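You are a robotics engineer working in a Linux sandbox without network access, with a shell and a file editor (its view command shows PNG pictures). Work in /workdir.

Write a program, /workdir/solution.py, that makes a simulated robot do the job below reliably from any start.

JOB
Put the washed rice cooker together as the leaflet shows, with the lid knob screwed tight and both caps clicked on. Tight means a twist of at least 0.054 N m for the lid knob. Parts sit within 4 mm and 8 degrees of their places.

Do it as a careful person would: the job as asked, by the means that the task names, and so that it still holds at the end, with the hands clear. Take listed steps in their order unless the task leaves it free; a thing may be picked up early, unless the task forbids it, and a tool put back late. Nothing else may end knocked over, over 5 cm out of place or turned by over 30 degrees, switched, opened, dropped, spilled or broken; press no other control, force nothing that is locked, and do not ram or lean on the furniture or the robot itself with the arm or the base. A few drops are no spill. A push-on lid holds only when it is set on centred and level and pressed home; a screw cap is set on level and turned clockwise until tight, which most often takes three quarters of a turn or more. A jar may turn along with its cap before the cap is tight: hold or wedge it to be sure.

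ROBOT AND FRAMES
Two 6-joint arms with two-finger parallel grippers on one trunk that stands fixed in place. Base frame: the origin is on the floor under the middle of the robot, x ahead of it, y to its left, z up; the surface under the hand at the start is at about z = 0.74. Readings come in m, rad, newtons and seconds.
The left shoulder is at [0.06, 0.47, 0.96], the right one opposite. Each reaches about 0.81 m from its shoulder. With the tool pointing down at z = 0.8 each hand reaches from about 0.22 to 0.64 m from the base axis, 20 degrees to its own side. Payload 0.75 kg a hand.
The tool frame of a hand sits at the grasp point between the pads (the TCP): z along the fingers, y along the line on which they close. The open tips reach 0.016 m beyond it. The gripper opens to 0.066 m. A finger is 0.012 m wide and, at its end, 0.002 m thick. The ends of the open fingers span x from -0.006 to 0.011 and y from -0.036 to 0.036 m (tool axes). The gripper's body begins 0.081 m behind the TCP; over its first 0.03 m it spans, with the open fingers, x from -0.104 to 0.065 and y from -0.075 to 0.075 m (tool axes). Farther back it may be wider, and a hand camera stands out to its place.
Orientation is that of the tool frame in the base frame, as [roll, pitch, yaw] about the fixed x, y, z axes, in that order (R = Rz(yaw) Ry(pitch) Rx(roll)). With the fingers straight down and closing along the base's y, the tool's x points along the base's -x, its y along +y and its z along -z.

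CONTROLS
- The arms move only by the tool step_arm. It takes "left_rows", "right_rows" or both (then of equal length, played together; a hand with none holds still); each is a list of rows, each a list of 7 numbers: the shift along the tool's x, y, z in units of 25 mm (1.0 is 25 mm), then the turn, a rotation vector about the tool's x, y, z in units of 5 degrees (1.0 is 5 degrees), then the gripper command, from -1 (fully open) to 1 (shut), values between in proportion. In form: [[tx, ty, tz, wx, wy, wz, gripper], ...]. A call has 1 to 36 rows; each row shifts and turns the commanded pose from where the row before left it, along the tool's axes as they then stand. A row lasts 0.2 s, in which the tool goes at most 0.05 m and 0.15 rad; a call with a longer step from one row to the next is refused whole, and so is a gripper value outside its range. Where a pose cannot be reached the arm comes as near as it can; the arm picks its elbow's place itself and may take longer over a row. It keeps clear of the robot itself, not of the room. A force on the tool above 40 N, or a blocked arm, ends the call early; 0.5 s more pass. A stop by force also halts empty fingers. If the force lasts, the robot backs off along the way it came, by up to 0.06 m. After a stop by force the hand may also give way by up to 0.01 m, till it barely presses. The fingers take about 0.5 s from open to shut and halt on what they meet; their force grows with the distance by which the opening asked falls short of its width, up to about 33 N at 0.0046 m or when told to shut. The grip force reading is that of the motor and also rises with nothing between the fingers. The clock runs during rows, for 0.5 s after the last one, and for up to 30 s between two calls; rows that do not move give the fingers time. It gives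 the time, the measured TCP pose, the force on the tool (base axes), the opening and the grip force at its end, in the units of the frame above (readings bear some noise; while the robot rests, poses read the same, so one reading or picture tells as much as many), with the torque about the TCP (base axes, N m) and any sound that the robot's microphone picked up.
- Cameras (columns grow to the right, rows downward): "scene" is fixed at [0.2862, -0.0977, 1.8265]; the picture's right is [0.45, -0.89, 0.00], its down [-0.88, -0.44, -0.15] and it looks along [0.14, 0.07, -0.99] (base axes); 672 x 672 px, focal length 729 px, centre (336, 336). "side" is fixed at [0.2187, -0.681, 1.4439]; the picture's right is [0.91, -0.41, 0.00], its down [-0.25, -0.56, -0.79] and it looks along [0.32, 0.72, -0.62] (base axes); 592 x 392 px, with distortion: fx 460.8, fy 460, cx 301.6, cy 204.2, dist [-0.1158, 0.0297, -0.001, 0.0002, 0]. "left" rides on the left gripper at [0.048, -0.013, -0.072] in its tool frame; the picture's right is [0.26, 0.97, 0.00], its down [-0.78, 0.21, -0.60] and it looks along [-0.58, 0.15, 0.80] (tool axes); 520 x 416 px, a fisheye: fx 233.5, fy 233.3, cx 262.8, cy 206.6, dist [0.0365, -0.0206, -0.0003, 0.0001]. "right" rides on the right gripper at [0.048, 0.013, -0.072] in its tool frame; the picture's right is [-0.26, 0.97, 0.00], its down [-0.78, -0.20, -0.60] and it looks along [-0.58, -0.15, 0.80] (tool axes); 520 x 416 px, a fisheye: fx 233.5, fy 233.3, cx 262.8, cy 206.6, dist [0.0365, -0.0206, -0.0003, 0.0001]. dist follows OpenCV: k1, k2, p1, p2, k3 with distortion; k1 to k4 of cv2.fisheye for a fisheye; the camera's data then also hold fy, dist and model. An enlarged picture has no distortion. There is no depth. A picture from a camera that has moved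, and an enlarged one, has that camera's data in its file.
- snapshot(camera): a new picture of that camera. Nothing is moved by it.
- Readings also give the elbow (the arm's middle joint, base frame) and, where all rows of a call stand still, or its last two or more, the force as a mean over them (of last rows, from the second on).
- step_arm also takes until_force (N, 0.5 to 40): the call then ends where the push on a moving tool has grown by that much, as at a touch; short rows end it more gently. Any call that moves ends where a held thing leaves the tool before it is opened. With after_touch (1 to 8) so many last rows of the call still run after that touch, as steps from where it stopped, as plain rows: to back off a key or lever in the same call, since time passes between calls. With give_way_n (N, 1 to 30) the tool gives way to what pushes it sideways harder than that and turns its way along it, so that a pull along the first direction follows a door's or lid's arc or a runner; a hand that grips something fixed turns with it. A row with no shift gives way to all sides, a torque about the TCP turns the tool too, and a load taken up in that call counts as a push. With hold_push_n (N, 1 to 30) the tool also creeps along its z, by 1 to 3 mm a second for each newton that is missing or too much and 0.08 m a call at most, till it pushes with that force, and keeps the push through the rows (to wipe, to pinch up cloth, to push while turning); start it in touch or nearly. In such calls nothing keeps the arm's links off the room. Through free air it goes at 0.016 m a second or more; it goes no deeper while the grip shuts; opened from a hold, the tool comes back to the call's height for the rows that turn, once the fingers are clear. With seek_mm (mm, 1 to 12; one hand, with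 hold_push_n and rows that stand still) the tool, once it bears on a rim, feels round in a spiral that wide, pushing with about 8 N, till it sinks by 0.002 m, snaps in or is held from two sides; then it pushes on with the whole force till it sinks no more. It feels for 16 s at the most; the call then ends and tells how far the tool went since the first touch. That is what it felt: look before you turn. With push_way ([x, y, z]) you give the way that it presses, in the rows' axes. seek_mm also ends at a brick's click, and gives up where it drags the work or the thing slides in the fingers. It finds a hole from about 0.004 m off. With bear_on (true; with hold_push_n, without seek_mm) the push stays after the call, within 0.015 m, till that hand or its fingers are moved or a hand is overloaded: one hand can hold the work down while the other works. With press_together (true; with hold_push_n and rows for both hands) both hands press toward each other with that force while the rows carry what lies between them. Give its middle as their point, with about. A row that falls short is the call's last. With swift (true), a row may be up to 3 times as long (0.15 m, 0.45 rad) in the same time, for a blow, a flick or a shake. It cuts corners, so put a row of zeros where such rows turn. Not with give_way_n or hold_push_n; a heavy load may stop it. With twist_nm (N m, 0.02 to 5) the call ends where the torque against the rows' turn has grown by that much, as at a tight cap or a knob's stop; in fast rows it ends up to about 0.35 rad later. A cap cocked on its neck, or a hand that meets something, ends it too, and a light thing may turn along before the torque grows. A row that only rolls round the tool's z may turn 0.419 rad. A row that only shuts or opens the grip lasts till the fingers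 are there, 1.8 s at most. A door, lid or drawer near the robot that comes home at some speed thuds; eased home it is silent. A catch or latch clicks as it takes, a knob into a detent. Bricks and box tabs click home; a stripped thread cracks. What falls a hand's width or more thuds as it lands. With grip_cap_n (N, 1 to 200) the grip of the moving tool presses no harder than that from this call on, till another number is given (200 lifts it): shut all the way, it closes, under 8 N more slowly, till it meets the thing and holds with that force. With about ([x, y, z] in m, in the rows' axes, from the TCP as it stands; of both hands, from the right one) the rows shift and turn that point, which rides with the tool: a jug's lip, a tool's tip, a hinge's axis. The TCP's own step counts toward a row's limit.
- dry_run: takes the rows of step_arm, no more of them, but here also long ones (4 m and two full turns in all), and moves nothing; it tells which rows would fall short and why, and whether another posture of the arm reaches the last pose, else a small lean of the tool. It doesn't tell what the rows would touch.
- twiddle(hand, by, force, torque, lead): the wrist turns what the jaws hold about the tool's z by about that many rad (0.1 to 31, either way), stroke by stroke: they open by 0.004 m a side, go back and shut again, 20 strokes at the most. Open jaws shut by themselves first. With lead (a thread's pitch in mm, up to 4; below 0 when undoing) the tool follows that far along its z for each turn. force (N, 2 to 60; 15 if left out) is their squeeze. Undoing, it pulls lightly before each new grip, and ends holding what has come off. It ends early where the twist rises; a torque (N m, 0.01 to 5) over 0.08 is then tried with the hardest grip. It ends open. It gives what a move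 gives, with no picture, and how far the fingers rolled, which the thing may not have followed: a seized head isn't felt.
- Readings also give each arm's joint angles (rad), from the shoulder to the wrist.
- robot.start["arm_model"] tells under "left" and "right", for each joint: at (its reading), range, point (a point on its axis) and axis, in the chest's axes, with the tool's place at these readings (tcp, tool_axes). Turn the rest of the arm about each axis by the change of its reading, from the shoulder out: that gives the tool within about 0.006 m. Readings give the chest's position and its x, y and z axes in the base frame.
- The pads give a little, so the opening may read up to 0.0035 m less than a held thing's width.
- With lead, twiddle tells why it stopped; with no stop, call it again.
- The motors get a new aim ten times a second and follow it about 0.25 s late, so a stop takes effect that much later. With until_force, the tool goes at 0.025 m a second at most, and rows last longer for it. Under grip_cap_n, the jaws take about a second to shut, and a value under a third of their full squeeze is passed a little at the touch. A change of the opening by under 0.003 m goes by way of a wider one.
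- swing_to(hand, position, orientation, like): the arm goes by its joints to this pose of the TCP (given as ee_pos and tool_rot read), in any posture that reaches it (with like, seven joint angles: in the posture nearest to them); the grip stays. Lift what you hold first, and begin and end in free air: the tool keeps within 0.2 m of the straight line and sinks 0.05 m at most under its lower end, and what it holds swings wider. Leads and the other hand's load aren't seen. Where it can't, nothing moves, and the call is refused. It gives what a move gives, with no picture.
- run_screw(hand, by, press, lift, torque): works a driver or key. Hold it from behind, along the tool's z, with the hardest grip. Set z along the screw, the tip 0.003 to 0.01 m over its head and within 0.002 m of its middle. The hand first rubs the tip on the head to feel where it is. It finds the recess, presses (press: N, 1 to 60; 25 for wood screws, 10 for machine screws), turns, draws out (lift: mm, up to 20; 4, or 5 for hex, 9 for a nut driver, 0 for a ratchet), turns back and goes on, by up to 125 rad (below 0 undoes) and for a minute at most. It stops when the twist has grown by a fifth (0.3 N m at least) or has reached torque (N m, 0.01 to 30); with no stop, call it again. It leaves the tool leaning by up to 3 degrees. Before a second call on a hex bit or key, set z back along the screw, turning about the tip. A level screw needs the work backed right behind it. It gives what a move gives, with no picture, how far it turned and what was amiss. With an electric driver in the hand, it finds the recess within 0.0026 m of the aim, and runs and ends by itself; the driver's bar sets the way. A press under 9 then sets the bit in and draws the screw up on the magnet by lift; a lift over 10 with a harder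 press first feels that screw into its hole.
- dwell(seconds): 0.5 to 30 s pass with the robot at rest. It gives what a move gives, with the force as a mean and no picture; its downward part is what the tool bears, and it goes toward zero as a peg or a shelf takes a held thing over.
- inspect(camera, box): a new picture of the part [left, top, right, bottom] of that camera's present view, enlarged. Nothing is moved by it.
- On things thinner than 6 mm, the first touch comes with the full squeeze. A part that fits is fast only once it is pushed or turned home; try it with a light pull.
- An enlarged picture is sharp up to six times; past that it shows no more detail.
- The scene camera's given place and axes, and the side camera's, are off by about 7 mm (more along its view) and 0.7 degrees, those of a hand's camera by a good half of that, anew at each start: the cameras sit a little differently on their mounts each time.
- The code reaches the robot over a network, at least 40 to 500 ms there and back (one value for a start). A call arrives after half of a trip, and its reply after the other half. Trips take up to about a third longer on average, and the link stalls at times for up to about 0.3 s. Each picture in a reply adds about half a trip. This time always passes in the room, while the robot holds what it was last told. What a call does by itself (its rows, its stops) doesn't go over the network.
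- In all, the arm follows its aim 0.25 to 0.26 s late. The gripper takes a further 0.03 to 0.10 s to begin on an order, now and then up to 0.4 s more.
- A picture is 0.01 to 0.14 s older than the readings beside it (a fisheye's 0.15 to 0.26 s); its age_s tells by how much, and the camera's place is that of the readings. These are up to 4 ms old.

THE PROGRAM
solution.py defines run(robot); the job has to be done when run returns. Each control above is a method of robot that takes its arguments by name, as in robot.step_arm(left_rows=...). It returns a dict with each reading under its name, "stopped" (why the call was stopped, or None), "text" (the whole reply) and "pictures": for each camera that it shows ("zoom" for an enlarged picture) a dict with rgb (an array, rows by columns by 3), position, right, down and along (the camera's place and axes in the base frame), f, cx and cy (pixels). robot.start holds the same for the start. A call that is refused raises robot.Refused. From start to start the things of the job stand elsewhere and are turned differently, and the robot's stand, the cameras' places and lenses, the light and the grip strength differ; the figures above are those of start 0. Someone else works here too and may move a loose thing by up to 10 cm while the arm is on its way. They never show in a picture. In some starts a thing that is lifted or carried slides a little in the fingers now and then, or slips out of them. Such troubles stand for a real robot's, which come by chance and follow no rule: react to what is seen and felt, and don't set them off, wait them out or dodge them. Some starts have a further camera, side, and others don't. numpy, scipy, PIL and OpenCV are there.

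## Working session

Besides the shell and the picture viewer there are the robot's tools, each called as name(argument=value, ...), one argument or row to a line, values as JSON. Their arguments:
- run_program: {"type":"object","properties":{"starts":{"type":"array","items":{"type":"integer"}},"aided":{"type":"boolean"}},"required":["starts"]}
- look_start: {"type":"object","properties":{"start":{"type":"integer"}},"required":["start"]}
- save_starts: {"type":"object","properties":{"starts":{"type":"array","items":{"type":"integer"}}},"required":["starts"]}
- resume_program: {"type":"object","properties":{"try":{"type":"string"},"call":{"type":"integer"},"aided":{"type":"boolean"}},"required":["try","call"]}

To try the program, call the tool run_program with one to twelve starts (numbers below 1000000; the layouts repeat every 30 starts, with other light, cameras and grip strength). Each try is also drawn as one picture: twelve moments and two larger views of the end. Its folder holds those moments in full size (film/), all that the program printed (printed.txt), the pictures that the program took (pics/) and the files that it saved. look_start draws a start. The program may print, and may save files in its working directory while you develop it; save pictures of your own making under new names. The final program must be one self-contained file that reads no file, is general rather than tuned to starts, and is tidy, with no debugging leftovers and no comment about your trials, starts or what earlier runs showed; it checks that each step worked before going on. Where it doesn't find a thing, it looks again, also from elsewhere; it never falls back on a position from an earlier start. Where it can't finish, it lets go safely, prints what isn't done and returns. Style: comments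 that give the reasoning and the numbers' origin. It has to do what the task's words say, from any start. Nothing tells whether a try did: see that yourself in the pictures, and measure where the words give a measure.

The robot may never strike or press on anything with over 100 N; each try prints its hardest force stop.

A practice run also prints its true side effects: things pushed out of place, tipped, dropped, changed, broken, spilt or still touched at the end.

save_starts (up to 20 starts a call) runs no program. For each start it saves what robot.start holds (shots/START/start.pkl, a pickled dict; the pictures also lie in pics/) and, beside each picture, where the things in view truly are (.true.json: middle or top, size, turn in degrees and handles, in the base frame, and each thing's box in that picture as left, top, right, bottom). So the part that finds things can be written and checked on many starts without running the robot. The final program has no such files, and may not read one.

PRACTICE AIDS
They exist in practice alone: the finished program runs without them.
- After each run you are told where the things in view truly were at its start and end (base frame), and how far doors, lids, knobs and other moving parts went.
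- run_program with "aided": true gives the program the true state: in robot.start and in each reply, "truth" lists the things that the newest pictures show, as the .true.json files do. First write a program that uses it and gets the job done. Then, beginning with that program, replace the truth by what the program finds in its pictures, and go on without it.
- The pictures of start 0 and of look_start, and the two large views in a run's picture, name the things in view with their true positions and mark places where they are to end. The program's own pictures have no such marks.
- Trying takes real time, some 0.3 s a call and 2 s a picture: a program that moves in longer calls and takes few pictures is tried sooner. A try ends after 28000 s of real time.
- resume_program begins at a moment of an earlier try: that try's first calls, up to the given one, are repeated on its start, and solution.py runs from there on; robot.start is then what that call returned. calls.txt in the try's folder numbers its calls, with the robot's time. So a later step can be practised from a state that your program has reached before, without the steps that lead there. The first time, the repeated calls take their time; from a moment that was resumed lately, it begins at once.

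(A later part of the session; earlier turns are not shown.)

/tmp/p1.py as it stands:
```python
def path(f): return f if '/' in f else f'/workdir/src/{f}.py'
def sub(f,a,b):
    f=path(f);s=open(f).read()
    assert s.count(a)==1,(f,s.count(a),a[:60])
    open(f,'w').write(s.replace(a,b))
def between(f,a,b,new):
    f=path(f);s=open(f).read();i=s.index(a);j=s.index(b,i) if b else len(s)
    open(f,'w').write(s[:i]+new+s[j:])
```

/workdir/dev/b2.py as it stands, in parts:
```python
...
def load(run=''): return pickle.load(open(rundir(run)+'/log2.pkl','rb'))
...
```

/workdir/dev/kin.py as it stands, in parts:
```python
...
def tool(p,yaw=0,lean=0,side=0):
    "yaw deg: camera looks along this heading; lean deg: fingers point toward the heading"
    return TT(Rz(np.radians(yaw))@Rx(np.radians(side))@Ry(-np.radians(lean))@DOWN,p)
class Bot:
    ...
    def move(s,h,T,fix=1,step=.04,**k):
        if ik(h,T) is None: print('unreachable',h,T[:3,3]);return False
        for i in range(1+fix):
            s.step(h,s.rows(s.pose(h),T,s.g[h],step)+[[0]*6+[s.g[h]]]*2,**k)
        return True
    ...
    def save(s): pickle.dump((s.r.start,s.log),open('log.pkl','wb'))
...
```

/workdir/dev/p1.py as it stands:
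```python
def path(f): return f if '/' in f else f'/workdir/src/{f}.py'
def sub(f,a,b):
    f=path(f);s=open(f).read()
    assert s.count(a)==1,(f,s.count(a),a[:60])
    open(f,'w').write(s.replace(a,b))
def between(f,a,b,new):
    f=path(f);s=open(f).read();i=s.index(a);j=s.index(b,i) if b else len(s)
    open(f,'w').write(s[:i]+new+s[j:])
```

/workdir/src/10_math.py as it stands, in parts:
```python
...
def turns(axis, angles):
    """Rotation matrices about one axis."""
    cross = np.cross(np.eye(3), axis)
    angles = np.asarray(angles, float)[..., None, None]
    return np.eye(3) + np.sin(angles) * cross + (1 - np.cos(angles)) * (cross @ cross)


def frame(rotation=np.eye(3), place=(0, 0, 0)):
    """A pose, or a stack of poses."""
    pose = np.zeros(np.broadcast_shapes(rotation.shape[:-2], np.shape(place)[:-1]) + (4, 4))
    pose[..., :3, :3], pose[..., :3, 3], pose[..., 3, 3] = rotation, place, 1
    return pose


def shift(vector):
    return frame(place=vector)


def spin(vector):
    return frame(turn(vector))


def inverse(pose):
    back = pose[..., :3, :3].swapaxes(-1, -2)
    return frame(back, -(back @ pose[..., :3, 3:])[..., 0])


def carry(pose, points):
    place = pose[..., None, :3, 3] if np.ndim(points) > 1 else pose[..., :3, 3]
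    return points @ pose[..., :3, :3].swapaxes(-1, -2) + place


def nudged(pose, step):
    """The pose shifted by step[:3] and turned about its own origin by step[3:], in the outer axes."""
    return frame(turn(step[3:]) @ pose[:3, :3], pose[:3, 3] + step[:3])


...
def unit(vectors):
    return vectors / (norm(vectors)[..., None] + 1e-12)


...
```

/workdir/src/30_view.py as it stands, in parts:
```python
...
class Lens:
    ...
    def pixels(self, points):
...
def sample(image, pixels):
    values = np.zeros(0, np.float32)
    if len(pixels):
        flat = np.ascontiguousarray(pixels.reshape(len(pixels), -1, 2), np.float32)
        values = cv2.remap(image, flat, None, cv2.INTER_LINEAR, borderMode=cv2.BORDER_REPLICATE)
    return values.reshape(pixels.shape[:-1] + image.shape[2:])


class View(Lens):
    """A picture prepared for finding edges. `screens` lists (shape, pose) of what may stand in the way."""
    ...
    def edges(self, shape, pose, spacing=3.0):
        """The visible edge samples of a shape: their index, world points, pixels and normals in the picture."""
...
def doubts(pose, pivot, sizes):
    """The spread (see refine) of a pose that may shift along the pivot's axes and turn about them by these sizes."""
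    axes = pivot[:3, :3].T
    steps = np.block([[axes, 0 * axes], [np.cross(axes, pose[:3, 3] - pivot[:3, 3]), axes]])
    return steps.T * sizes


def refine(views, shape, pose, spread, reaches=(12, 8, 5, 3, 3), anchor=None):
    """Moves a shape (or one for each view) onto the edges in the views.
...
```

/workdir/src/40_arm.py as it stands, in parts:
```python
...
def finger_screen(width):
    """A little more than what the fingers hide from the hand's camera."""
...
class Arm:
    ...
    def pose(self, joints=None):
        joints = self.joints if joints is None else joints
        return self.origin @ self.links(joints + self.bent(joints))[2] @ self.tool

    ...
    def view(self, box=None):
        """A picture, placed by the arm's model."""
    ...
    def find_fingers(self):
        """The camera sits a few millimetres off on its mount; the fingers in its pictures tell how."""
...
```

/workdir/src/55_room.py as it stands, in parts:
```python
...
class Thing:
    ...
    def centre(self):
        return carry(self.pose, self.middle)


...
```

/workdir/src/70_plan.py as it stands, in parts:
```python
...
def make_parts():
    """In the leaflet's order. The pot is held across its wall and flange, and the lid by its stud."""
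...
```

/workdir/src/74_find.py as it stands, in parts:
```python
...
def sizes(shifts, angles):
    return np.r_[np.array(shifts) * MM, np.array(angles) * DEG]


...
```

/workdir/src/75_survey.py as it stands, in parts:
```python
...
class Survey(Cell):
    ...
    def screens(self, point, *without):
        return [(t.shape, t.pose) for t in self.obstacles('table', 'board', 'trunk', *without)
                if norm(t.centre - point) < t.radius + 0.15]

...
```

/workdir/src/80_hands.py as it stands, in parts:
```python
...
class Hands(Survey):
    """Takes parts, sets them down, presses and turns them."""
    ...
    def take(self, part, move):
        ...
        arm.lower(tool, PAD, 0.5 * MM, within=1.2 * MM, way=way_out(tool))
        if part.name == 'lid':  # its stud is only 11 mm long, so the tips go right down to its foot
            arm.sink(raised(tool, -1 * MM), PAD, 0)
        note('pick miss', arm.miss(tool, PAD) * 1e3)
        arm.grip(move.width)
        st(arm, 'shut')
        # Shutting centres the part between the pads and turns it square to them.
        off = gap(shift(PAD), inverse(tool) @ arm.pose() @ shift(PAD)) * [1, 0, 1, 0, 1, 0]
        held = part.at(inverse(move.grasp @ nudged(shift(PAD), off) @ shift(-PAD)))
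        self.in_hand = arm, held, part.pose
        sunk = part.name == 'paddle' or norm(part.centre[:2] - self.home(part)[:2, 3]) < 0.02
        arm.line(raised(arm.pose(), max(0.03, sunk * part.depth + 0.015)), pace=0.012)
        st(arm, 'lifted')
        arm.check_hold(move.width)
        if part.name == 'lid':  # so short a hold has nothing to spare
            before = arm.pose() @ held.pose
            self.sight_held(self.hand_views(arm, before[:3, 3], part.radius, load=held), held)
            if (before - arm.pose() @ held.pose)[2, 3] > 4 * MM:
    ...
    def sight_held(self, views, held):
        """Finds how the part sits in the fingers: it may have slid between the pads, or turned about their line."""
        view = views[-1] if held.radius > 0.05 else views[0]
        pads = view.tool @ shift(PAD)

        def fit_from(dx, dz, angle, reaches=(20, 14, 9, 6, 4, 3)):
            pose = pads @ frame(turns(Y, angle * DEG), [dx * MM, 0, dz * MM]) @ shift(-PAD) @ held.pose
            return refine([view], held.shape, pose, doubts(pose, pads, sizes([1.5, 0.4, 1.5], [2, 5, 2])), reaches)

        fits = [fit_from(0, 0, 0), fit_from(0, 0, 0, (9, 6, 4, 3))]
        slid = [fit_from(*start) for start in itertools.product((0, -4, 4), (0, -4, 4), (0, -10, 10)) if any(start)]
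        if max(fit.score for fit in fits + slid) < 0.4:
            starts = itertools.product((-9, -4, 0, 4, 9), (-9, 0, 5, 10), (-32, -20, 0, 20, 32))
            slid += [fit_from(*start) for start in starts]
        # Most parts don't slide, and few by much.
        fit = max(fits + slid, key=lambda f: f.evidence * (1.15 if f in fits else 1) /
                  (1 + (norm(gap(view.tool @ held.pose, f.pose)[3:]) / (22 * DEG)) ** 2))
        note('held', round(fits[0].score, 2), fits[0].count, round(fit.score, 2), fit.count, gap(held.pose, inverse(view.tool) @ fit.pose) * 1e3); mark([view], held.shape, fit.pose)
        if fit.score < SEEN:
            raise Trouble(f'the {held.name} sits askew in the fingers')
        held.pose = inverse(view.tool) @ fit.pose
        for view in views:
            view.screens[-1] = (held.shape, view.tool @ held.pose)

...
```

```bash
cd /workdir && cat > dev/held_test.py <<'E'
import sys,glob,pickle,json,numpy as np
from PIL import Image
src=''.join(open(f).read() for f in sorted(glob.glob('/workdir/src/*.py')))
exec(src)
np.set_printoptions(precision=1,suppress=True,linewidth=170)
def note(*a): print('   ',*a)
def mark(*a): pass
def pic(p):
    d=json.load(open(p+'.json'));d['rgb']=np.array(Image.open(p+'.png').convert('RGB'));return d
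def pot_held(view):
    pot=[p for p in make_parts() if p.name=='inner pot'][0]
    return pot
def sample342():
    class R: pass
    r=R();r.start=pickle.load(open('shots/342/start.pkl','rb'));D='runs/057_start342/pics/'
    q=[pic(D+'009_zoom'),pic(D+'011_zoom')]
    r.inspect=lambda **k:{'pictures':{'zoom':q.pop(0)}};r.snapshot=lambda **k:{'pictures':{'left':pic(D+'191_left')}}
    a=Arm(r,'left');a.set_fingers=lambda o:setattr(a,'width',o);a.find_fingers();a.width=0.0065
    return a.view()
def samples():
    yield '342',sample342()
    for d in sorted(glob.glob('runs/04[3-9]_start*')):
        try: L=pickle.load(open(d+'/log2.pkl','rb'));N=open(d+'/notes.txt').read().split('\n')
        except Exception: continue
        on=False
        for l in N:
            if '=====' in l: on='inner pot' in l
            if on and '] held' in l:
                n=int(l[1:].split()[0]);e=[e for e in L if e['kind']=='view' and e['n']==n][0];on=False
                v=View(dict(rgb=e['rgb'],f=1,cx=0,cy=0,right=X,down=Y,along=Z,position=Z));v.__dict__.update(e['lens']);v.tool=e['tool'];v.screens=[(finger_screen(e['width']),v.tool)]
                yield d[5:]+' '+l[:70],v
if __name__=='__main__':
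    try: S=pickle.load(open('v/held_samples.pkl','rb'))
    except Exception:
        S=[(n,v) for n,v in samples()];pickle.dump(S,open('v/held_samples.pkl','wb'))
    print(len(S))
E
python3 dev/held_test.py; sed -n 1,48p src/70_plan.py; sed -n 73,217p src/70_plan.py
```

```text
    left fingers 0.8364426719007806 [ 1.   1.3 -4.8 -1.2 -4.8 -3.4]
30


# ---------------------------------------------------------------- parts and the ways to take them

class Part(Thing):
    """A loose part: where it belongs, how far it slides in there, and the ways to take it.

    `order` is its symmetry about z (24 for a round part). A hold is (point, closing axis, width, cost) in the
    part's axes and mm; the hand may come to it from any side around the closing axis. `rests` are the quarter
    turns that lay it on its other sides, and `proud` is how far above its place it is let go.
    """

    def __init__(self, name, shape, base, home, depth, order, holds, rests=(), proud=0.0):
        super().__init__(name, shape)
        self.base, self.home, self.order = base, shift(np.array(home) * MM), order
        self.depth, self.proud = (depth - proud) * MM, proud * MM
        self.lies_flat = False  # on the board or the table, which fixes its height and tilt
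        self.rests = [np.eye(3)] + [turn(axis * 90 * DEG) for axis in rests]
        self.likes = frame(turns(Z, np.arange(order) * 2 * np.pi / order))  # the turns under which it looks the same
        grasps, widths, costs = [], [], []
        for point, axis, width, cost in holds:
            for way, angle in itertools.product((1, -1), np.arange(-180, 180, 7.5) * DEG):
                along = turns(axis, angle) @ unit(axis * axis[2] - Z)
                axes = np.column_stack([np.cross(way * axis, along), way * axis, along])
                grasp = frame(axes, np.array(point) * MM - axes @ PAD)
                free = [clearance(grasp[None], hand_balls(opening), [self.at(np.eye(4))])[0]
                        for opening in (width * MM, min(width * MM + 0.012, OPEN))]
                margin = (1.5 if 0 < width < 4 else 0.5) * MM  # held by its wall, a box has a finger inside it
                if free[0] > -1.6 * MM and free[1] > margin and (rests or abs(angle) < 92 * DEG):
                    grasps.append(grasp), widths.append(width * MM), costs.append(cost)
        self.grasps = self.likes @ np.array(grasps)[:, None]  # row i holds grasp i at each of those turns
        self.widths, self.costs = np.array(widths), np.array(costs, float)

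    def resting(self, rotation, place):
        """The pose in which it lies, so turned, with its middle over that place."""
        centre = rotation @ self.middle
        return frame(rotation, place - [centre[0], centre[1], (self.shape.skin @ rotation[2]).min()])

    def offset(self, pose, goal):
        """The step (see nudged) from a goal to the pose, or to the nearest one that looks the same."""
        step = min((gap(goal, like) for like in pose @ self.likes), key=lambda s: norm(s[3:]))
        return step * [1, 1, 1, 1, 1, self.order <= 2]

    def shun(self, row):
        """Makes a grasp that has failed, and those much like it, dearer."""
        unlike = norm((self.grasps[:, 0] - self.grasps[row, 0])[:, :3].reshape(-1, 12))
        self.costs += 2 * np.exp(-(unlike / 0.3) ** 2)

        Part('vent cap', vent_cap_shape(), 'lid', (37.5, 0, 143.3), 9, 24,
             [((0, 0, 11.5), Y, 19, 0)], (Y, 2 * Y), proud=2),
        Part('paddle holder', holder_shape(), 'cooker', (0, -100.3, 50), 29, 1,
             [((0, -1, 32), X, 56, 0.5), ((0, 0, 37), Y, 20, 0.5), ((-19, 0, 33), Y, 20, 0.5),
              ((19, 0, 33), Y, 20, 0.5), ((0, -8.5, 36), Y, 3, 2), ((-15, -8.5, 36), Y, 3, 2.5),
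              ((15, -8.5, 36), Y, 3, 2.5)], (X, -X, Y, -Y, 2 * X)),
        Part('paddle', paddle_shape(), 'paddle holder', (0, -100.3, 54), 39, 2,
             [((0, 0, 92), Y, 9, 0), ((0, 0, 92), X, 19, 0.5), ((0, 0, 125), Y, 9, 1.5), ((0, 0, 125), X, 20, 2),
              ((0, 3.5, 92), X, 19, 2), ((0, 3.5, 128), X, 20, 3), ((0, 3.5, 30), X, 46, 3)], (X,)),
    ]


# ---------------------------------------------------------------- planning

# How much wider than a part the fingers open: to take it, where there is room and at the least, and to let it go.
WIDE_GAP, TIGHT_GAP, DROP_GAP = 0.016, 0.007, 0.004
VENT_LIMIT = 4.5  # a dearer move than this is too cramped for the tight fit of the vent cap
MOVE_COST = 6.0  # of laying a part down on the way, against the costs of awkward grasps (about 1 each)


def way_out(tool):
    """The steepest way, per metre of height, on which the fingers pass what lies between them."""
    way = Z - tool[..., 2, 1:2] * tool[..., :3, 1]
    return way / np.maximum(way[..., 2:], 0.4)


def backed(tool, height):
    return shift(way_out(tool) * height) @ tool


class Choices:
    """What each grasp of a part at one pose costs one arm; infinite where it is out of reach or would hit something."""

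    def __init__(self, arm, part, pose, taking, rise):
        self.arm, self.part, self.pose, self.taking, self.rise = arm, part, pose, taking, rise
        self.tools = pose @ part.grasps
        self.cost = np.full(self.tools.shape[:2], np.inf)
        lean = np.pi - tilt(self.tools)
        able = (lean < 95 * DEG) & (abs(self.tools[..., 2, 1]) < 0.8)
        joints = arm.solve(self.tools[able])
        room = np.minimum(arm.room(joints), arm.room(arm.solve(shift(Z * rise) @ self.tools[able])))
        cost = ((lean[able] / (45 * DEG)) ** 2 + (np.maximum(0.4 - room, 0) / 0.25) ** 2 +
                (joints[:, 3] / 1.8) ** 2 + (joints[:, 5] / 2.6) ** 4)
        # Beside the board lie packets and dishes up to 30 mm high, which the hand's body had better keep over.
        palm = carry(self.tools[able], PALM[:, :3])
        lowest = np.where(abs(palm[..., 1]) + PALM[:, 3] > 0.34, palm[..., 2] - PALM[:, 3], 1).min(-1)
        cost += (np.maximum(0.045 - lowest, 0) / 0.012) ** 2
        self.cost[able] = np.where(room > 0, cost, np.inf)
        self.cost += part.costs[:, None] / 2
        self.checked = np.isinf(self.cost)

    def check(self, row, things):
        """Adds what tight room costs for one row of grasps."""
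        todo = ~self.checked[row]
        opening = min(self.part.widths[row] + (TIGHT_GAP if self.taking else DROP_GAP), OPEN)
        poses = np.concatenate([backed(self.tools[row, todo], height) for height in (0, 0.012, self.rise)])
        free = clearance(poses, hand_balls(opening), things, 0.01).reshape(3, -1).min(0)
        self.cost[row, todo] += np.where(free > 0.8 * MM, (np.maximum(6 * MM - free, 0) / (4 * MM)) ** 2, np.inf)
        self.checked[row] = True


class Move:
    """One arm takes a part with one grasp and sets it down."""

    def __init__(self, take, put, row):
        self.arm, self.width, self.row = take.arm, take.part.widths[row], row
        self.cost = take.cost[row].min() + put.cost[row].min()
        self.grasp = take.part.grasps[row, take.cost[row].argmin()]
        self.pick, self.drop = take.tools[row, take.cost[row].argmin()], put.tools[row, put.cost[row].argmin()]
        self.goal = self.drop @ inverse(self.grasp)


def station(arms, part, pose, rise):
    return [[Choices(arm, part, pose, taking, rise) for taking in (True, False)] for arm in arms]


def cheapest(stations, things, most=3):
    """The cheapest chain of moves from the first station to the last, by way of any others.

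    A station is a list of (taking, putting) choices, one pair for each arm. Room is checked only for the
    grasps that the cheapest chain would use, until that chain has none left unchecked.
    """
    costs = np.array([[[c.cost.min(1) for c in pair] for pair in pairs] for pairs in stations])
    while True:
        take, put = (costs[:, :, k].reshape(len(stations), -1) for k in (0, 1))
        reached, steps, best = np.r_[0, np.full(len(stations) - 1, np.inf)], [], (np.inf, 0)
        for count in range(1, most + 1):
            held = reached[:, None] + take
            laid = held.min(0) + put
            steps.append((held.argmin(0), laid.argmin(1)))
            reached = laid.min(1) + MOVE_COST
            best = min(best, (reached[-1], count))
            reached[-1] = np.inf
        if np.isinf(best[0]):
            return []
        chain, end = [], len(stations) - 1
        for sources, grasps in steps[best[1] - 1::-1]:
            chain.insert(0, (sources[grasps[end]], end, *divmod(grasps[end], costs.shape[-1])))
            end = chain[0][0]
        fresh = [(stop, arm, k, row) for *ends, arm, row in chain for k, stop in enumerate(ends)
                 if not stations[stop][arm][k].checked[row].all()]
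        if not fresh:
            return [Move(stations[a][arm][0], stations[b][arm][1], row) for a, b, arm, row in chain]
        for stop, arm, k, row in fresh:
            stations[stop][arm][k].check(row, things)
            costs[stop, arm, k, row] = stations[stop][arm][k].cost[row].min()


def free_spots(part, rests, things, count=5):
    """Places on the board, well apart, with the most room around them and near the middle between the arms."""
    grid = np.array([(x, y, 0) for x in np.arange(-0.21, 0.08, 0.005) for y in np.arange(-0.29, 0.29, 0.01)])
    reach = max(norm((part.shape.skin - part.middle) @ rest[:2].T).max() for rest in rests)
    standing = [t for t in things if t.name not in ('board', 'table')]
    column = np.array([(0, 0, z, 0) for z in (0.004, 0.02, 0.04)])
    free = clearance(shift(grid), column, standing, 0.15) - reach
    on_board = np.minimum(grid[:, 0] + 0.23, 0.1 - grid[:, 0]).clip(None, 0.31 - abs(grid[:, 1])) > 0.018 + 0.25 * reach
    worth = np.minimum(free, 0.05) - 0.12 * norm(grid[:, :2] - [-0.17, 0])
    worth[~on_board | (free < 7 * MM)] = -np.inf
    spots = []
    while len(spots) < count and np.isfinite(worth.max()):
        spots.append(grid[worth.argmax()])
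        worth[norm(grid - spots[-1]) < 0.07] = -np.inf
    return spots


def plan(arms, part, things, goal):
    """The moves that bring a part to its goal, directly or by laying it on the board to turn it or hand it over."""
    first, last = station(arms, part, part.pose, 0.04), station(arms, part, goal, part.depth + 0.01)
    if part.name == 'switch cap':  # a leaning hand's camera tells too roughly how far off its thin blade is
        for _, putting in last:
            putting.cost += ((np.pi - tilt(putting.tools)) / (22 * DEG)) ** 4
    moves = cheapest([first, last], things, most=1)
    if moves and moves[0].cost < MOVE_COST + 2:
        return moves
    yaws = turns(Z, np.arange(24 // part.order) * 15 * DEG)
    rests = [rest for rest in part.rests if rest[2, 2] > -0.9] if tilt(part.pose) > 60 * DEG else part.rests[:1]
    stops = []
    if part.name == 'paddle':  # it stays upright only in its stand
        rests = part.rests[1:]
        stops += [station(arms, part, raised(t.pose, 2 * MM), STAND_DEPTH + 0.01) for t in things if t.name == 'stand']
    stops += [station(arms, part, part.resting(yaw @ rest, spot), 0.03) for spot in free_spots(part, rests, things)
              for rest in rests for yaw in (yaws if rest[2, 2] > 0.9 else turns(Z, np.arange(12) * 30 * DEG))]
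    if part.name == 'lid':  # it sits on the basket at any turn
        stops += [station(arms, part, goal @ frame(yaw), part.depth + 0.01) for yaw in yaws[1:]]
    return cheapest([first] + stops + [last], things)
```

```bash
cd /workdir && cat > dev/held_test2.py <<'E'
exec(open('/workdir/dev/held_test.py').read().split("if __name__")[0])
S=pickle.load(open('v/held_samples.pkl','rb'))
pot=[p for p in make_parts() if p.name=='inner pot'][0]
G=[g for g in pot.grasps[:,0] if abs(g[2,0])<1e-3]
print(len(G))
PRE=float(sys.argv[1]) if len(sys.argv)>1 else 0
for n,v in S:
    if 'x' in sys.argv[2:] and n!='342': break
    # the side on which the pot lies: where the picture is darker
    dark=[sample(v.tone,v.pixels(carry(v.tool@inverse(g),np.array([[0,0,.003],[.02,0,.003],[-.02,0,.003],[0,.02,0.003]])))).mean() for g in G]
    g=G[int(np.argmin(dark))];held=pot.at(inverse(g));p0=held.pose.copy()
    s=np.sign(held.centre[1]);held.pose=shift(PAD)@spin(X*s*PRE*DEG)@shift(-PAD)@held.pose
    v.screens=v.screens[:1]+[(held.shape,v.tool@held.pose)]
    out=[]
    def note(*a): out.append(a[1:5])
    try: Hands.sight_held(None,[v],held)
    except Trouble as e: out.append('TROUBLE')
    d=gap(shift(PAD),held.pose@inverse(p0)@shift(PAD))
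    print(n[:12],[tuple(map(float,o)) if o!='TROUBLE' else o for o in out],'shift',d[:3]*1e3,'sag %.1f turn %.1f'%(d[3]*s/DEG,d[4]/DEG),n[-45:])
E
python3 dev/held_test2.py 0
```

```text
2
342 [(0.1, 154.0, 0.08, 106.0), 'TROUBLE'] shift [ 0. -0.  0.] sag 0.0 turn 0.0 342
043_start134 [(0.09, 162.0, 0.11, 115.0), 'TROUBLE'] shift [ 0. -0.  0.] sag 0.0 turn 0.0 0.4 157 [ -0.1   6.7  11.9 -74.8  13.4  39. ]
043_start136 [(0.08, 154.0, 0.08, 106.0), 'TROUBLE'] shift [ 0. -0.  0.] sag 0.0 turn 0.0 0.5 155 [ -1.3   8.4   3.9 -94.  -11.8  -3.8]
043_start137 [(0.2, 142.0, 0.52, 148.0)] shift [-0.3 -0.3  5.4] sag 5.3 turn 1.0 0.52 149 [ -1.2  -7.9   8.1  92.8  11.5 -15.2
043_start138 [(0.51, 161.0, 0.51, 161.0)] shift [-0.1 -0.6  2. ] sag 5.9 turn -0.6  0.51 161 [ -1.   -8.9   5.4  99.5 -10.3  -0.
043_start139 [(0.14, 114.0, 0.29, 107.0)] shift [ 7.9 -0.5  1.9] sag 5.9 turn 32.4 .29 109 [  7.8   7.5   5.1 -81.   47.1  38.4]
043_start140 [(0.12, 162.0, 0.09, 115.0), 'TROUBLE'] shift [ 0. -0.  0.] sag 0.0 turn 0.0 0.25 150 [  4.7   4.7  13.1 -48.7  52.8  -6.4
043_start141 [(0.09, 168.0, 0.22, 153.0), 'TROUBLE'] shift [ 0. -0.  0.] sag 0.0 turn 0.0 0.5 114 [ -0.9   3.3   1.2 -35.5  -3.8  -2.5]
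043_start142 [(0.49, 148.0, 0.49, 148.0)] shift [-0.  -0.8  1.1] sag 4.9 turn 0.1 5 149 0.5 149 [ 0.1 -8.   4.5 85.5 -2.1 -2. ]
043_start222 [(0.11, 154.0, 0.1, 103.0), 'TROUBLE'] shift [ 0. -0.  0.] sag 0.0 turn 0.0 0.52 151 [  0.1   9.2   7.1 -97.6  -3.8   4.7
043_start225 [(0.55, 154.0, 0.55, 154.0)] shift [ 0.9 -0.5  3.1] sag 4.6 turn 14.0 0.53 156 [ -1.9  -7.2   5.7  81.1 -22.3  -4.5
044_start120 [(0.08, 156.0, 0.14, 137.0), 'TROUBLE'] shift [ 0. -0.  0.] sag 0.0 turn 0.0  0.53 129 [ -0.8   5.1   2.2 -57.7 -17.4   9.
044_start144 [(0.12, 83.0, 0.17, 50.0), 'TROUBLE'] shift [0. 0. 0.] sag -0.0 turn 0.0 0.51 140 [ -1.   -9.5   5.4 104.3  -9.9  -1.2
044_start145 [(0.11, 146.0, 0.06, 107.0), 'TROUBLE'] shift [ 0. -0.  0.] sag 0.0 turn 0.0 0.55 145 [ -0.9   7.    3.3 -76.9 -16.7   6.8
044_start146 [(0.51, 171.0, 0.51, 171.0)] shift [-0.2 -1.   1.3] sag 5.7 turn -0.5 0.52 167 [ -3.7  -9.2   4.2  98.8 -19.5  20. 
044_start147 [(0.1, 148.0, 0.14, 160.0), 'TROUBLE'] shift [ 0. -0.  0.] sag 0.0 turn 0.0 0.55 149 [ -1.    5.3   3.2 -58.9 -14.5   3.3
044_start148 [(0.08, 150.0, 0.06, 99.0), 'TROUBLE'] shift [ 0. -0.  0.] sag 0.0 turn 0.0 0.52 161 [ -0.9   7.6   7.9 -83.8 -14.5   5.6
044_start149 [(0.09, 150.0, 0.07, 107.0), 'TROUBLE'] shift [ 0. -0.  0.] sag 0.0 turn 0.0 0.51 130 [ -1.8   5.    2.3 -54.3 -20.8  -0.3
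044_start222 [(0.11, 155.0, 0.09, 107.0), 'TROUBLE'] shift [ 0. -0.  0.] sag 0.0 turn 0.0 0.43 147 [ -1.1   6.1  12.3 -68.9   4.8  35.9
044_start225 [(0.55, 155.0, 0.55, 155.0)] shift [ 1.  -0.6  2.5] sag 4.8 turn 13.5 0.55 159 [ -2.8  -7.    5.6  80.3 -32.8  -5. 
046_start318 [(0.51, 148.0, 0.51, 148.0)] shift [-0.1 -0.7  1.7] sag 5.8 turn -0.6  148 0.51 148 [-0.8 -8.5  5.1 94.9 -9.3 -1.7]
046_start321 [(0.08, 142.0, 0.21, 149.0), 'TROUBLE'] shift [ 0. -0.  0.] sag 0.0 turn 0.0 0.36 139 [   3.2    9.2   13.2 -101.1   35.6 
049_start150 [(0.08, 147.0, 0.16, 122.0), 'TROUBLE'] shift [ 0. -0.  0.] sag 0.0 turn 0.0 0.51 143 [  -1.9    9.6    3.7 -106.3  -13.3 
049_start153 [(0.08, 155.0, 0.11, 108.0), 'TROUBLE'] shift [ 0. -0.  0.] sag 0.0 turn 0.0 0.56 132 [ -0.7   4.4   3.4 -43.7 -18.9 -65.6
049_start159 [(0.1, 155.0, 0.07, 111.0), 'TROUBLE'] shift [ 0. -0.  0.] sag 0.0 turn 0.0 0.51 165 [ -2.4   6.    3.4 -66.9 -15.6 -13.2
049_start163 [(0.11, 142.0, 0.06, 102.0), 'TROUBLE'] shift [ 0. -0.  0.] sag 0.0 turn 0.0 0.53 133 [  1.1   6.5   2.9 -69.4  12.8  -3.6
049_start164 [(0.09, 168.0, 0.11, 116.0), 'TROUBLE'] shift [ 0. -0.  0.] sag 0.0 turn 0.0 0.57 145 [ -0.2   4.6   2.5 -48.2  -9.4   8.3
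049_start168 [(0.52, 160.0, 0.52, 160.0)] shift [-0.1 -0.9  1.3] sag 4.7 turn -0.5 0.52 158 [ -1.2  -7.7   4.3  82.2 -12.    0.6
049_start178 [(0.11, 96.0, 0.19, 75.0), 'TROUBLE'] shift [0. 0. 0.] sag -0.0 turn 0.0  143 0.52 143 [ 0.6 -9.   5.6 98.5  5.3  0. ]
049_start222 [(0.11, 158.0, 0.09, 106.0), 'TROUBLE'] shift [ 0. -0.  0.] sag 0.0 turn 0.0 0.56 142 [ -0.9   4.1   1.9 -44.1  -8.8  -1.7
```

```bash
cd /workdir && python3 - <<'E'
s=open('dev/held_test2.py').read()
a=s.index("    dark=");b=s.index("    g=G[")
s=s[:a]+"    want=-1 if n=='342' else np.sign(float(n.split('[')[-1].replace(']',' ').split()[1]))*-1\n    dark=[-want*carry(inverse(g),pot.middle)[1] for g in G]\n"+s[b:]
open('dev/held_test2.py','w').write(s)
E
python3 dev/held_test2.py 0 | cut -c1-150
```

```text
2
342 [(0.24, 128.0, 0.25, 132.0)] shift [-5.  -0.5  0.5] sag 3.2 turn -19.8 342
043_start134 [(0.2, 149.0, 0.42, 159.0)] shift [-2.8  0.5  9.3] sag 4.7 turn 0.8 0.4 157 [ -0.1   6.7  11.9 -74.8  13.4  39. ]
043_start136 [(0.5, 155.0, 0.5, 155.0)] shift [-0.1  0.7 -0.2] sag 5.3 turn -0.4 0.5 155 [ -1.3   8.4   3.9 -94.  -11.8  -3.8]
043_start137 [(0.2, 142.0, 0.52, 148.0)] shift [-0.3 -0.3  5.4] sag 5.3 turn 1.0 0.52 149 [ -1.2  -7.9   8.1  92.8  11.5 -15.2
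043_start138 [(0.51, 161.0, 0.51, 161.0)] shift [-0.1 -0.6  2. ] sag 5.9 turn -0.6  0.51 161 [ -1.   -8.9   5.4  99.5 -10.3  -0.
043_start139 [(0.14, 114.0, 0.29, 107.0)] shift [ 7.9 -0.5  1.9] sag 5.9 turn 32.4 .29 109 [  7.8   7.5   5.1 -81.   47.1  38.4]
043_start140 [(0.19, 135.0, 0.25, 146.0)] shift [ 3.3  0.6 11.1] sag 2.9 turn 2.9 0.25 150 [  4.7   4.7  13.1 -48.7  52.8  -6.4
043_start141 [(0.49, 113.0, 0.49, 113.0)] shift [0.6 0.6 0.3] sag 2.0 turn 14.9 0.5 114 [ -0.9   3.3   1.2 -35.5  -3.8  -2.5]
043_start142 [(0.49, 148.0, 0.49, 148.0)] shift [-0.  -0.8  1.1] sag 4.9 turn 0.1 5 149 0.5 149 [ 0.1 -8.   4.5 85.5 -2.1 -2. ]
043_start222 [(0.26, 141.0, 0.52, 151.0)] shift [-0.1  1.   3.3] sag 5.5 turn -0.2 0.52 151 [  0.1   9.2   7.1 -97.6  -3.8   4.7
043_start225 [(0.55, 154.0, 0.55, 154.0)] shift [ 0.9 -0.5  3.1] sag 4.6 turn 14.0 0.53 156 [ -1.9  -7.2   5.7  81.1 -22.3  -4.5
044_start120 [(0.54, 131.0, 0.54, 131.0)] shift [-0.2  0.5 -0.8] sag 3.0 turn -1.0  0.53 129 [ -0.8   5.1   2.2 -57.7 -17.4   9.
044_start144 [(0.29, 134.0, 0.52, 141.0)] shift [ 3.8 -0.8  1.9] sag 6.1 turn -1.3 0.51 140 [ -1.   -9.5   5.4 104.3  -9.9  -1.2
044_start145 [(0.54, 144.0, 0.54, 144.0)] shift [-0.2  0.5 -0.4] sag 4.4 turn -0.9 0.55 145 [ -0.9   7.    3.3 -76.9 -16.7   6.8
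044_start146 [(0.51, 171.0, 0.51, 171.0)] shift [-0.2 -1.   1.3] sag 5.7 turn -0.5 0.52 167 [ -3.7  -9.2   4.2  98.8 -19.5  20. 
044_start147 [(0.55, 150.0, 0.55, 150.0)] shift [-0.2  0.5  0.2] sag 3.1 turn -0.5 0.55 149 [ -1.    5.3   3.2 -58.9 -14.5   3.3
044_start148 [(0.28, 160.0, 0.53, 161.0)] shift [-0.2  0.7  4.5] sag 5.2 turn -0.6 0.52 161 [ -0.9   7.6   7.9 -83.8 -14.5   5.6
044_start149 [(0.52, 129.0, 0.52, 129.0)] shift [-0.3  0.6 -0.5] sag 3.0 turn -1.1 0.51 130 [ -1.8   5.    2.3 -54.3 -20.8  -0.3
044_start222 [(0.19, 136.0, 0.46, 153.0)] shift [-2.8  0.4  9.5] sag 4.4 turn 0.4 0.43 147 [ -1.1   6.1  12.3 -68.9   4.8  35.9
044_start225 [(0.55, 155.0, 0.55, 155.0)] shift [ 1.  -0.6  2.5] sag 4.8 turn 13.5 0.55 159 [ -2.8  -7.    5.6  80.3 -32.8  -5. 
046_start318 [(0.51, 148.0, 0.51, 148.0)] shift [-0.1 -0.7  1.7] sag 5.8 turn -0.6  148 0.51 148 [-0.8 -8.5  5.1 94.9 -9.3 -1.7]
046_start321 [(0.19, 112.0, 0.23, 113.0)] shift [ 1.3 -0.1  9.7] sag 1.0 turn 23.3 0.36 139 [   3.2    9.2   13.2 -101.1   35.6 
049_start150 [(0.25, 112.0, 0.52, 141.0)] shift [-0.1  0.8  4.3] sag 4.6 turn -0.6 0.51 143 [  -1.9    9.6    3.7 -106.3  -13.3 
049_start153 [(0.54, 133.0, 0.54, 133.0)] shift [-0.3  0.6 -0.8] sag 3.2 turn -0.7 0.56 132 [ -0.7   4.4   3.4 -43.7 -18.9 -65.6
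049_start159 [(0.51, 167.0, 0.51, 167.0)] shift [-0.4  0.5  0.7] sag 3.8 turn -0.5 0.51 165 [ -2.4   6.    3.4 -66.9 -15.6 -13.2
049_start163 [(0.41, 132.0, 0.56, 130.0)] shift [ 3.5  0.7 -0.2] sag 3.8 turn 0.4 0.53 133 [  1.1   6.5   2.9 -69.4  12.8  -3.6
049_start164 [(0.43, 147.0, 0.58, 146.0)] shift [-0.1  0.6  0.6] sag 2.8 turn -0.4 0.57 145 [ -0.2   4.6   2.5 -48.2  -9.4   8.3
049_start168 [(0.52, 160.0, 0.52, 160.0)] shift [-0.1 -0.9  1.3] sag 4.7 turn -0.5 0.52 158 [ -1.2  -7.7   4.3  82.2 -12.    0.6
049_start178 [(0.52, 143.0, 0.52, 143.0)] shift [ 0.1 -0.8  1.8] sag 5.7 turn 0.3  143 0.52 143 [ 0.6 -9.   5.6 98.5  5.3  0. ]
049_start222 [(0.56, 142.0, 0.56, 142.0)] shift [-0.1  0.4  0.7] sag 2.7 turn -0.2 0.56 142 [ -0.9   4.1   1.9 -44.1  -8.8  -1.7
```

```bash
cd /workdir && cat > dev/held_test3.py <<'E'
exec(open('/workdir/dev/held_test.py').read().split("if __name__")[0])
S=pickle.load(open('v/held_samples.pkl','rb'))
pot=[p for p in make_parts() if p.name=='inner pot'][0]
G=[g for g in pot.grasps[:,0] if abs(g[2,0])<1e-3]
ims=[]
for n,v in S:
    if not any(k in n[:12] for k in ('342','139','140','321','134','044_start222')): continue
    want=-1 if n=='342' else np.sign(float(n.split('[')[-1].replace(']',' ').split()[1]))*-1
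    g=G[int(np.argmin([-want*carry(inverse(g),pot.middle)[1] for g in G]))];held=pot.at(inverse(g));p0=held.pose.copy()
    s=np.sign(held.centre[1]);v.screens=v.screens[:1]
    pads=v.tool@shift(PAD);F=[]
    for dx,dz,sag,t in itertools.product((-8,0,8),(0,6,12),(0,6,12,18),(-30,-15,0,15,30)):
        pose=pads@frame(turns(X,s*sag*DEG)@turns(Y,t*DEG),[dx*MM,0,dz*MM])@shift(-PAD)@p0
        F.append(refine([v],held.shape,pose,doubts(pose,pads,sizes([2,1,2],[4,5,3])),(20,14,9,6,4,3)))
    F.sort(key=lambda f:-f.score)
    for f in F[:3]:
        P=inverse(v.tool)@f.pose;rim=carry(p0,unit(carry(inverse(p0),PAD)*[1,1,0])*0.0613+Z*.070)
        ax=P[:3,2];a0=p0[:3,2];d=gap(shift(PAD),P@inverse(p0)@shift(PAD))
        print(n[:12],'%.2f'%f.score,f.count,d[:3]*1e3,'sag %.1f turn %.1f yaw %.1f'%(d[3]*s/DEG,d[4]/DEG,d[5]/DEG))
    im=cv2.resize(v.rgb,None,fx=1.5,fy=1.5);im=(255*(im/255.)**.6).astype(np.uint8)
    for p in v.edges(held.shape,F[0].pose)[2]: cv2.circle(im,tuple(int(x) for x in (p+.5)*1.5),1,(255,0,0),-1)
    ims.append(im[:400,100:650])
ims+=[ims[0]*0]*(6-len(ims))
Image.fromarray(np.vstack([np.hstack(ims[:3]),np.hstack(ims[3:6])])).save('v/held3.png')
E
python3 dev/held_test3.py
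```

```text
342 0.57 158 [-0.2  1.8  3.5] sag 9.5 turn -0.2 yaw -0.3
342 0.57 157 [-0.2  1.7  3.3] sag 9.6 turn -0.3 yaw -0.2
342 0.57 158 [0.4 1.7 2.9] sag 9.7 turn -0.6 yaw -0.8
043_start134 0.56 157 [0.5 1.3 1.5] sag 7.5 turn -0.2 yaw -0.9
043_start134 0.55 159 [0.4 1.3 1.6] sag 7.5 turn -0.1 yaw -0.8
043_start134 0.54 159 [-0.1  1.3  1.3] sag 7.6 turn -0.0 yaw -0.3
043_start139 0.46 119 [2.5 1.3 1.4] sag 9.4 turn 27.1 yaw -1.7
043_start139 0.45 119 [3.5 1.2 0.6] sag 9.7 turn 26.8 yaw -2.7
043_start139 0.45 115 [-1.1  1.1  2.7] sag 7.1 turn 29.2 yaw 2.8
043_start140 0.61 155 [0.7 1.6 2.2] sag 9.8 turn -0.8 yaw -0.9
043_start140 0.61 153 [0.5 1.6 2.1] sag 9.8 turn -0.7 yaw -0.7
043_start140 0.60 155 [2.2 1.7 2.8] sag 9.5 turn -1.0 yaw -2.3
044_start222 0.54 152 [0.4 1.2 1.3] sag 7.4 turn -0.7 yaw -0.8
044_start222 0.53 154 [-0.2  1.2  1.1] sag 7.5 turn -0.5 yaw -0.3
044_start222 0.53 154 [-0.2  1.1  1. ] sag 7.6 turn -0.6 yaw -0.2
046_start321 0.58 138 [ 5.8  1.  -0.3] sag 10.0 turn 13.3 yaw -5.3
046_start321 0.58 138 [ 5.4  1.1 -0.1] sag 9.9 turn 13.5 yaw -4.9
046_start321 0.58 137 [-0.4  1.5  1.8] sag 8.9 turn 15.3 yaw 0.4
```

View /workdir/v/held3.png

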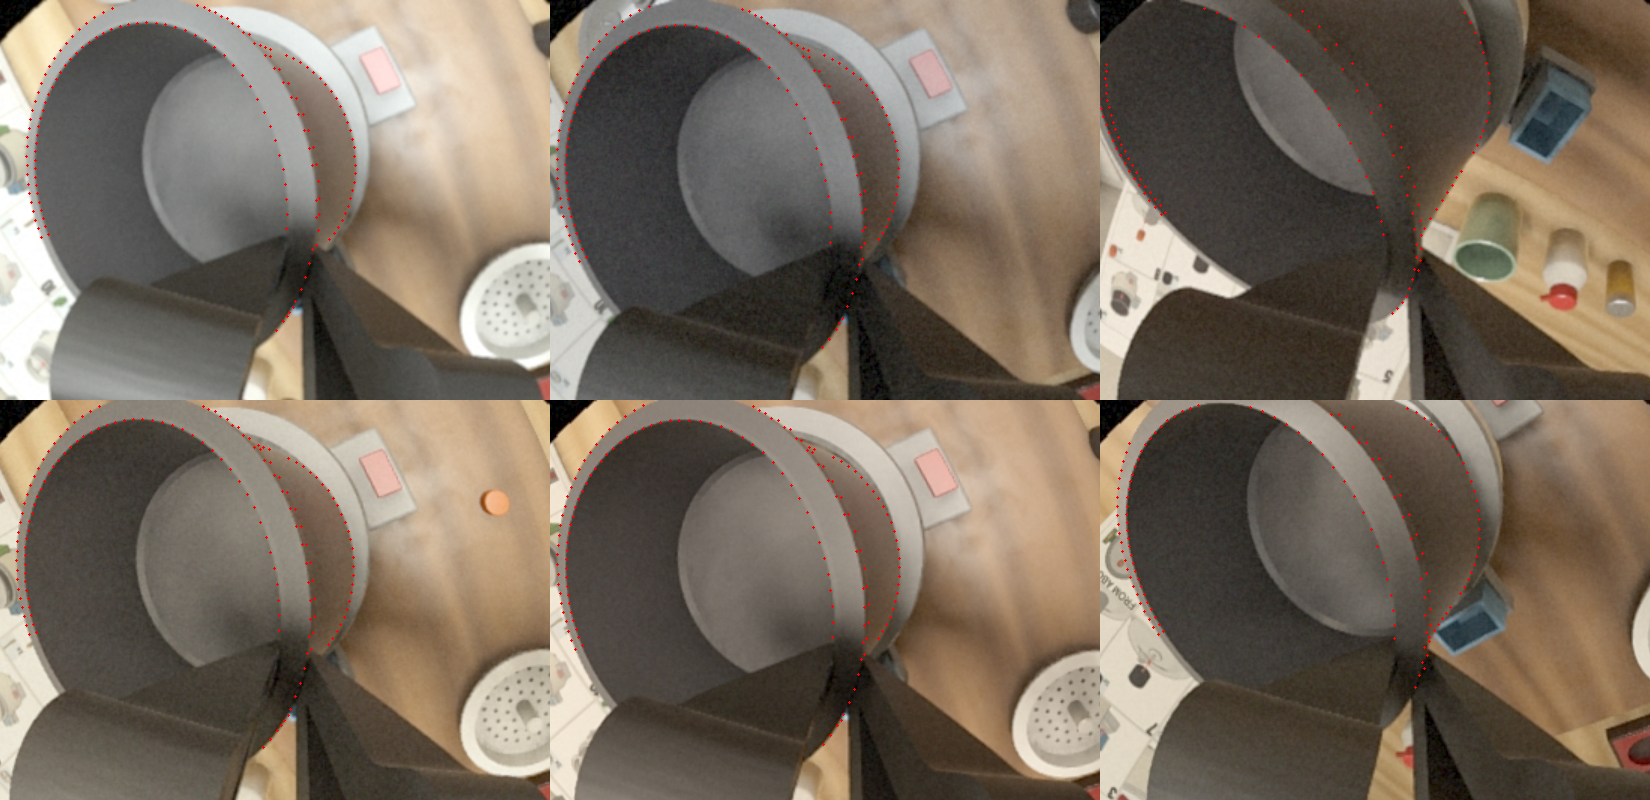

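```bash
cd /workdir && python3 - <<'E'
exec(open('/workdir/dev/p1.py').read())
sub('80_hands',"""        pads = view.tool @ shift(PAD)

        def fit_from(dx, dz, angle, reaches=(20, 14, 9, 6, 4, 3)):
            pose = pads @ frame(turns(Y, angle * DEG), [dx * MM, 0, dz * MM]) @ shift(-PAD) @ held.pose
            return refine([view], held.shape, pose, doubts(pose, pads, sizes([1.5, 0.4, 1.5], [2, 5, 2])), reaches)
""","""        pads, sags = view.tool @ shift(PAD), held.name == 'inner pot'
        spread = sizes([1.5, 1 if sags else 0.4, 1.5], [5 if sags else 2, 5, 2])

        def fit_from(dx, dz, angle, reaches=(20, 14, 9, 6, 4, 3)):
            pose = pads @ frame(turns(Y, angle * DEG), [dx * MM, 0, dz * MM]) @ shift(-PAD) @ held.pose
            return refine([view], held.shape, pose, doubts(pose, pads, spread), reaches)
""")
sub('80_hands',"""        held = part.at(inverse(move.grasp @ nudged(shift(PAD), off) @ shift(-PAD)))
""","""        if part.name == 'inner pot':  # lifted by its rim, it sags by 2 to 10 degrees
            off[3] = 6 * DEG * np.sign(move.grasp[:3, 1] @ move.grasp[:3, 3])
        held = part.at(inverse(move.grasp @ nudged(shift(PAD), off) @ shift(-PAD)))
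""")
E
python3 dev/held_test2.py 6 | cut -c1-110
python3 - <<'E'
import sys;sys.argv=['x']
exec(open('/workdir/dev/held_test.py').read().split("if __name__")[0])
pot=[p for p in make_parts() if p.name=='inner pot'][0]
for g in pot.grasps[::5,3]:
    off=np.zeros(6);off[3]=6*DEG*np.sign(g[:3,1]@g[:3,3])
    h=inverse(g@nudged(shift(PAD),off)@shift(-PAD))
    print(carry(g@h,pot.middle)*1e3, pot.middle*1e3)
E
```

```text
2
342 [(0.54, 157.0, 0.54, 157.0)] shift [-0.1  1.5  2.3] sag 10.0 turn -0.6 342
043_start134 [(0.54, 159.0, 0.54, 159.0)] shift [-0.1  1.3  1.2] sag 7.6 turn -0.1 0.4 157 [ -0.1   6.7  11.9 
043_start136 [(0.54, 154.0, 0.54, 154.0)] shift [-0.2  1.  -0.4] sag 5.3 turn -0.2 0.5 155 [ -1.3   8.4   3.9 
043_start137 [(0.53, 146.0, 0.55, 146.0)] shift [-0.4 -1.4  1.1] sag 6.4 turn -0.4 0.52 149 [ -1.2  -7.9   8.1
043_start138 [(0.41, 162.0, 0.53, 161.0)] shift [-0.1 -1.2  1.3] sag 6.0 turn -0.5  0.51 161 [ -1.   -8.9   5.
043_start139 [(0.14, 129.0, 0.45, 120.0)] shift [0.  1.4 2.6] sag 8.7 turn 28.0 .29 109 [  7.8   7.5   5.1 -81
043_start140 [(0.58, 157.0, 0.58, 157.0)] shift [-0.1  1.6  1.9] sag 9.8 turn -0.6 0.25 150 [  4.7   4.7  13.1
043_start141 [(0.5, 112.0, 0.5, 112.0)] shift [0.2 0.6 0.3] sag 2.0 turn 15.0 0.5 114 [ -0.9   3.3   1.2 -35.5
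043_start142 [(0.52, 147.0, 0.52, 147.0)] shift [-0.1 -1.3  0.7] sag 5.0 turn 0.5 5 149 0.5 149 [ 0.1 -8.   4.
043_start222 [(0.56, 153.0, 0.56, 153.0)] shift [-0.1  1.1  0.4] sag 6.6 turn -0.5 0.52 151 [  0.1   9.2   7.1
043_start225 [(0.54, 154.0, 0.54, 154.0)] shift [ 0.4 -1.   1.5] sag 5.0 turn 13.5 0.53 156 [ -1.9  -7.2   5.7
044_start120 [(0.37, 130.0, 0.55, 131.0)] shift [ 3.1  0.6 -0.6] sag 2.9 turn -1.7  0.53 129 [ -0.8   5.1   2.
044_start144 [(0.54, 140.0, 0.55, 140.0)] shift [ 0.1 -1.2  1.4] sag 6.2 turn -0.3 0.51 140 [ -1.   -9.5   5.4
044_start145 [(0.4, 145.0, 0.58, 144.0)] shift [ 3.   0.8 -0.4] sag 4.2 turn -1.6 0.55 145 [ -0.9   7.    3.3 
044_start146 [(0.54, 168.0, 0.55, 168.0)] shift [-0.2 -1.3  1. ] sag 5.8 turn -0.4 0.52 167 [ -3.7  -9.2   4.2
044_start147 [(0.42, 149.0, 0.57, 149.0)] shift [ 3.   0.6 -0.2] sag 3.2 turn -1.1 0.55 149 [ -1.    5.3   3.2
044_start148 [(0.57, 159.0, 0.57, 159.0)] shift [-0.2  1.4  1.1] sag 6.3 turn -0.3 0.52 161 [ -0.9   7.6   7.9
044_start149 [(0.36, 127.0, 0.55, 128.0)] shift [ 0.4  0.9 -0. ] sag 2.7 turn -1.0 0.51 130 [ -1.8   5.    2.3
044_start222 [(0.53, 154.0, 0.53, 154.0)] shift [-0.2  1.1  1. ] sag 7.6 turn -0.6 0.43 147 [ -1.1   6.1  12.3
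044_start225 [(0.53, 154.0, 0.53, 154.0)] shift [ 0.4 -0.9  1.6] sag 5.0 turn 13.2 0.55 159 [ -2.8  -7.    5.6
046_start318 [(0.53, 149.0, 0.55, 148.0)] shift [-0.1 -1.3  1. ] sag 5.9 turn -0.3  148 0.51 148 [-0.8 -8.5  5
046_start321 [(0.21, 144.0, 0.59, 136.0)] shift [2.8 1.3 0.4] sag 9.6 turn 14.2 0.36 139 [   3.2    9.2   13.2
049_start150 [(0.54, 141.0, 0.54, 141.0)] shift [-0.2  1.2  0. ] sag 6.1 turn -0.5 0.51 143 [  -1.9    9.6    
049_start153 [(0.41, 132.0, 0.58, 134.0)] shift [-0.2  0.9 -1.2] sag 3.2 turn -0.7 0.56 132 [ -0.7   4.4   3.4
049_start159 [(0.54, 165.0, 0.54, 165.0)] shift [-0.4  1.   0.4] sag 3.7 turn -0.3 0.51 165 [ -2.4   6.    3.4
049_start163 [(0.45, 133.0, 0.57, 131.0)] shift [0.5 0.9 0. ] sag 3.6 turn 1.2 0.53 133 [  1.1   6.5   2.9 -69
049_start164 [(0.45, 145.0, 0.58, 146.0)] shift [0.5 0.7 0.8] sag 2.6 turn -0.4 0.57 145 [ -0.2   4.6   2.5 -4
049_start168 [(0.4, 161.0, 0.55, 159.0)] shift [-0.1 -1.3  0.6] sag 4.9 turn -0.5 0.52 158 [ -1.2  -7.7   4.3 
049_start178 [(0.56, 143.0, 0.57, 143.0)] shift [-0.  -1.5  1.2] sag 5.8 turn 0.9  143 0.52 143 [ 0.6 -9.   5.
049_start222 [(0.4, 142.0, 0.57, 140.0)] shift [0.4 0.6 0.9] sag 2.5 turn -0.2 0.56 142 [ -0.9   4.1   1.9 -44
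[ 0.9  4.6 34.5] [ 0.  0. 39.]
[-2.   3.  32.8] [ 0.  0. 39.]
[-4.1  0.3 33.6] [ 0.  0. 39.]
[-0.3  4.1 33.6] [ 0.  0. 39.]
[-3.   2.  32.8] [ 0.  0. 39.]
[-4.6 -0.9 34.5] [ 0.  0. 39.]
```

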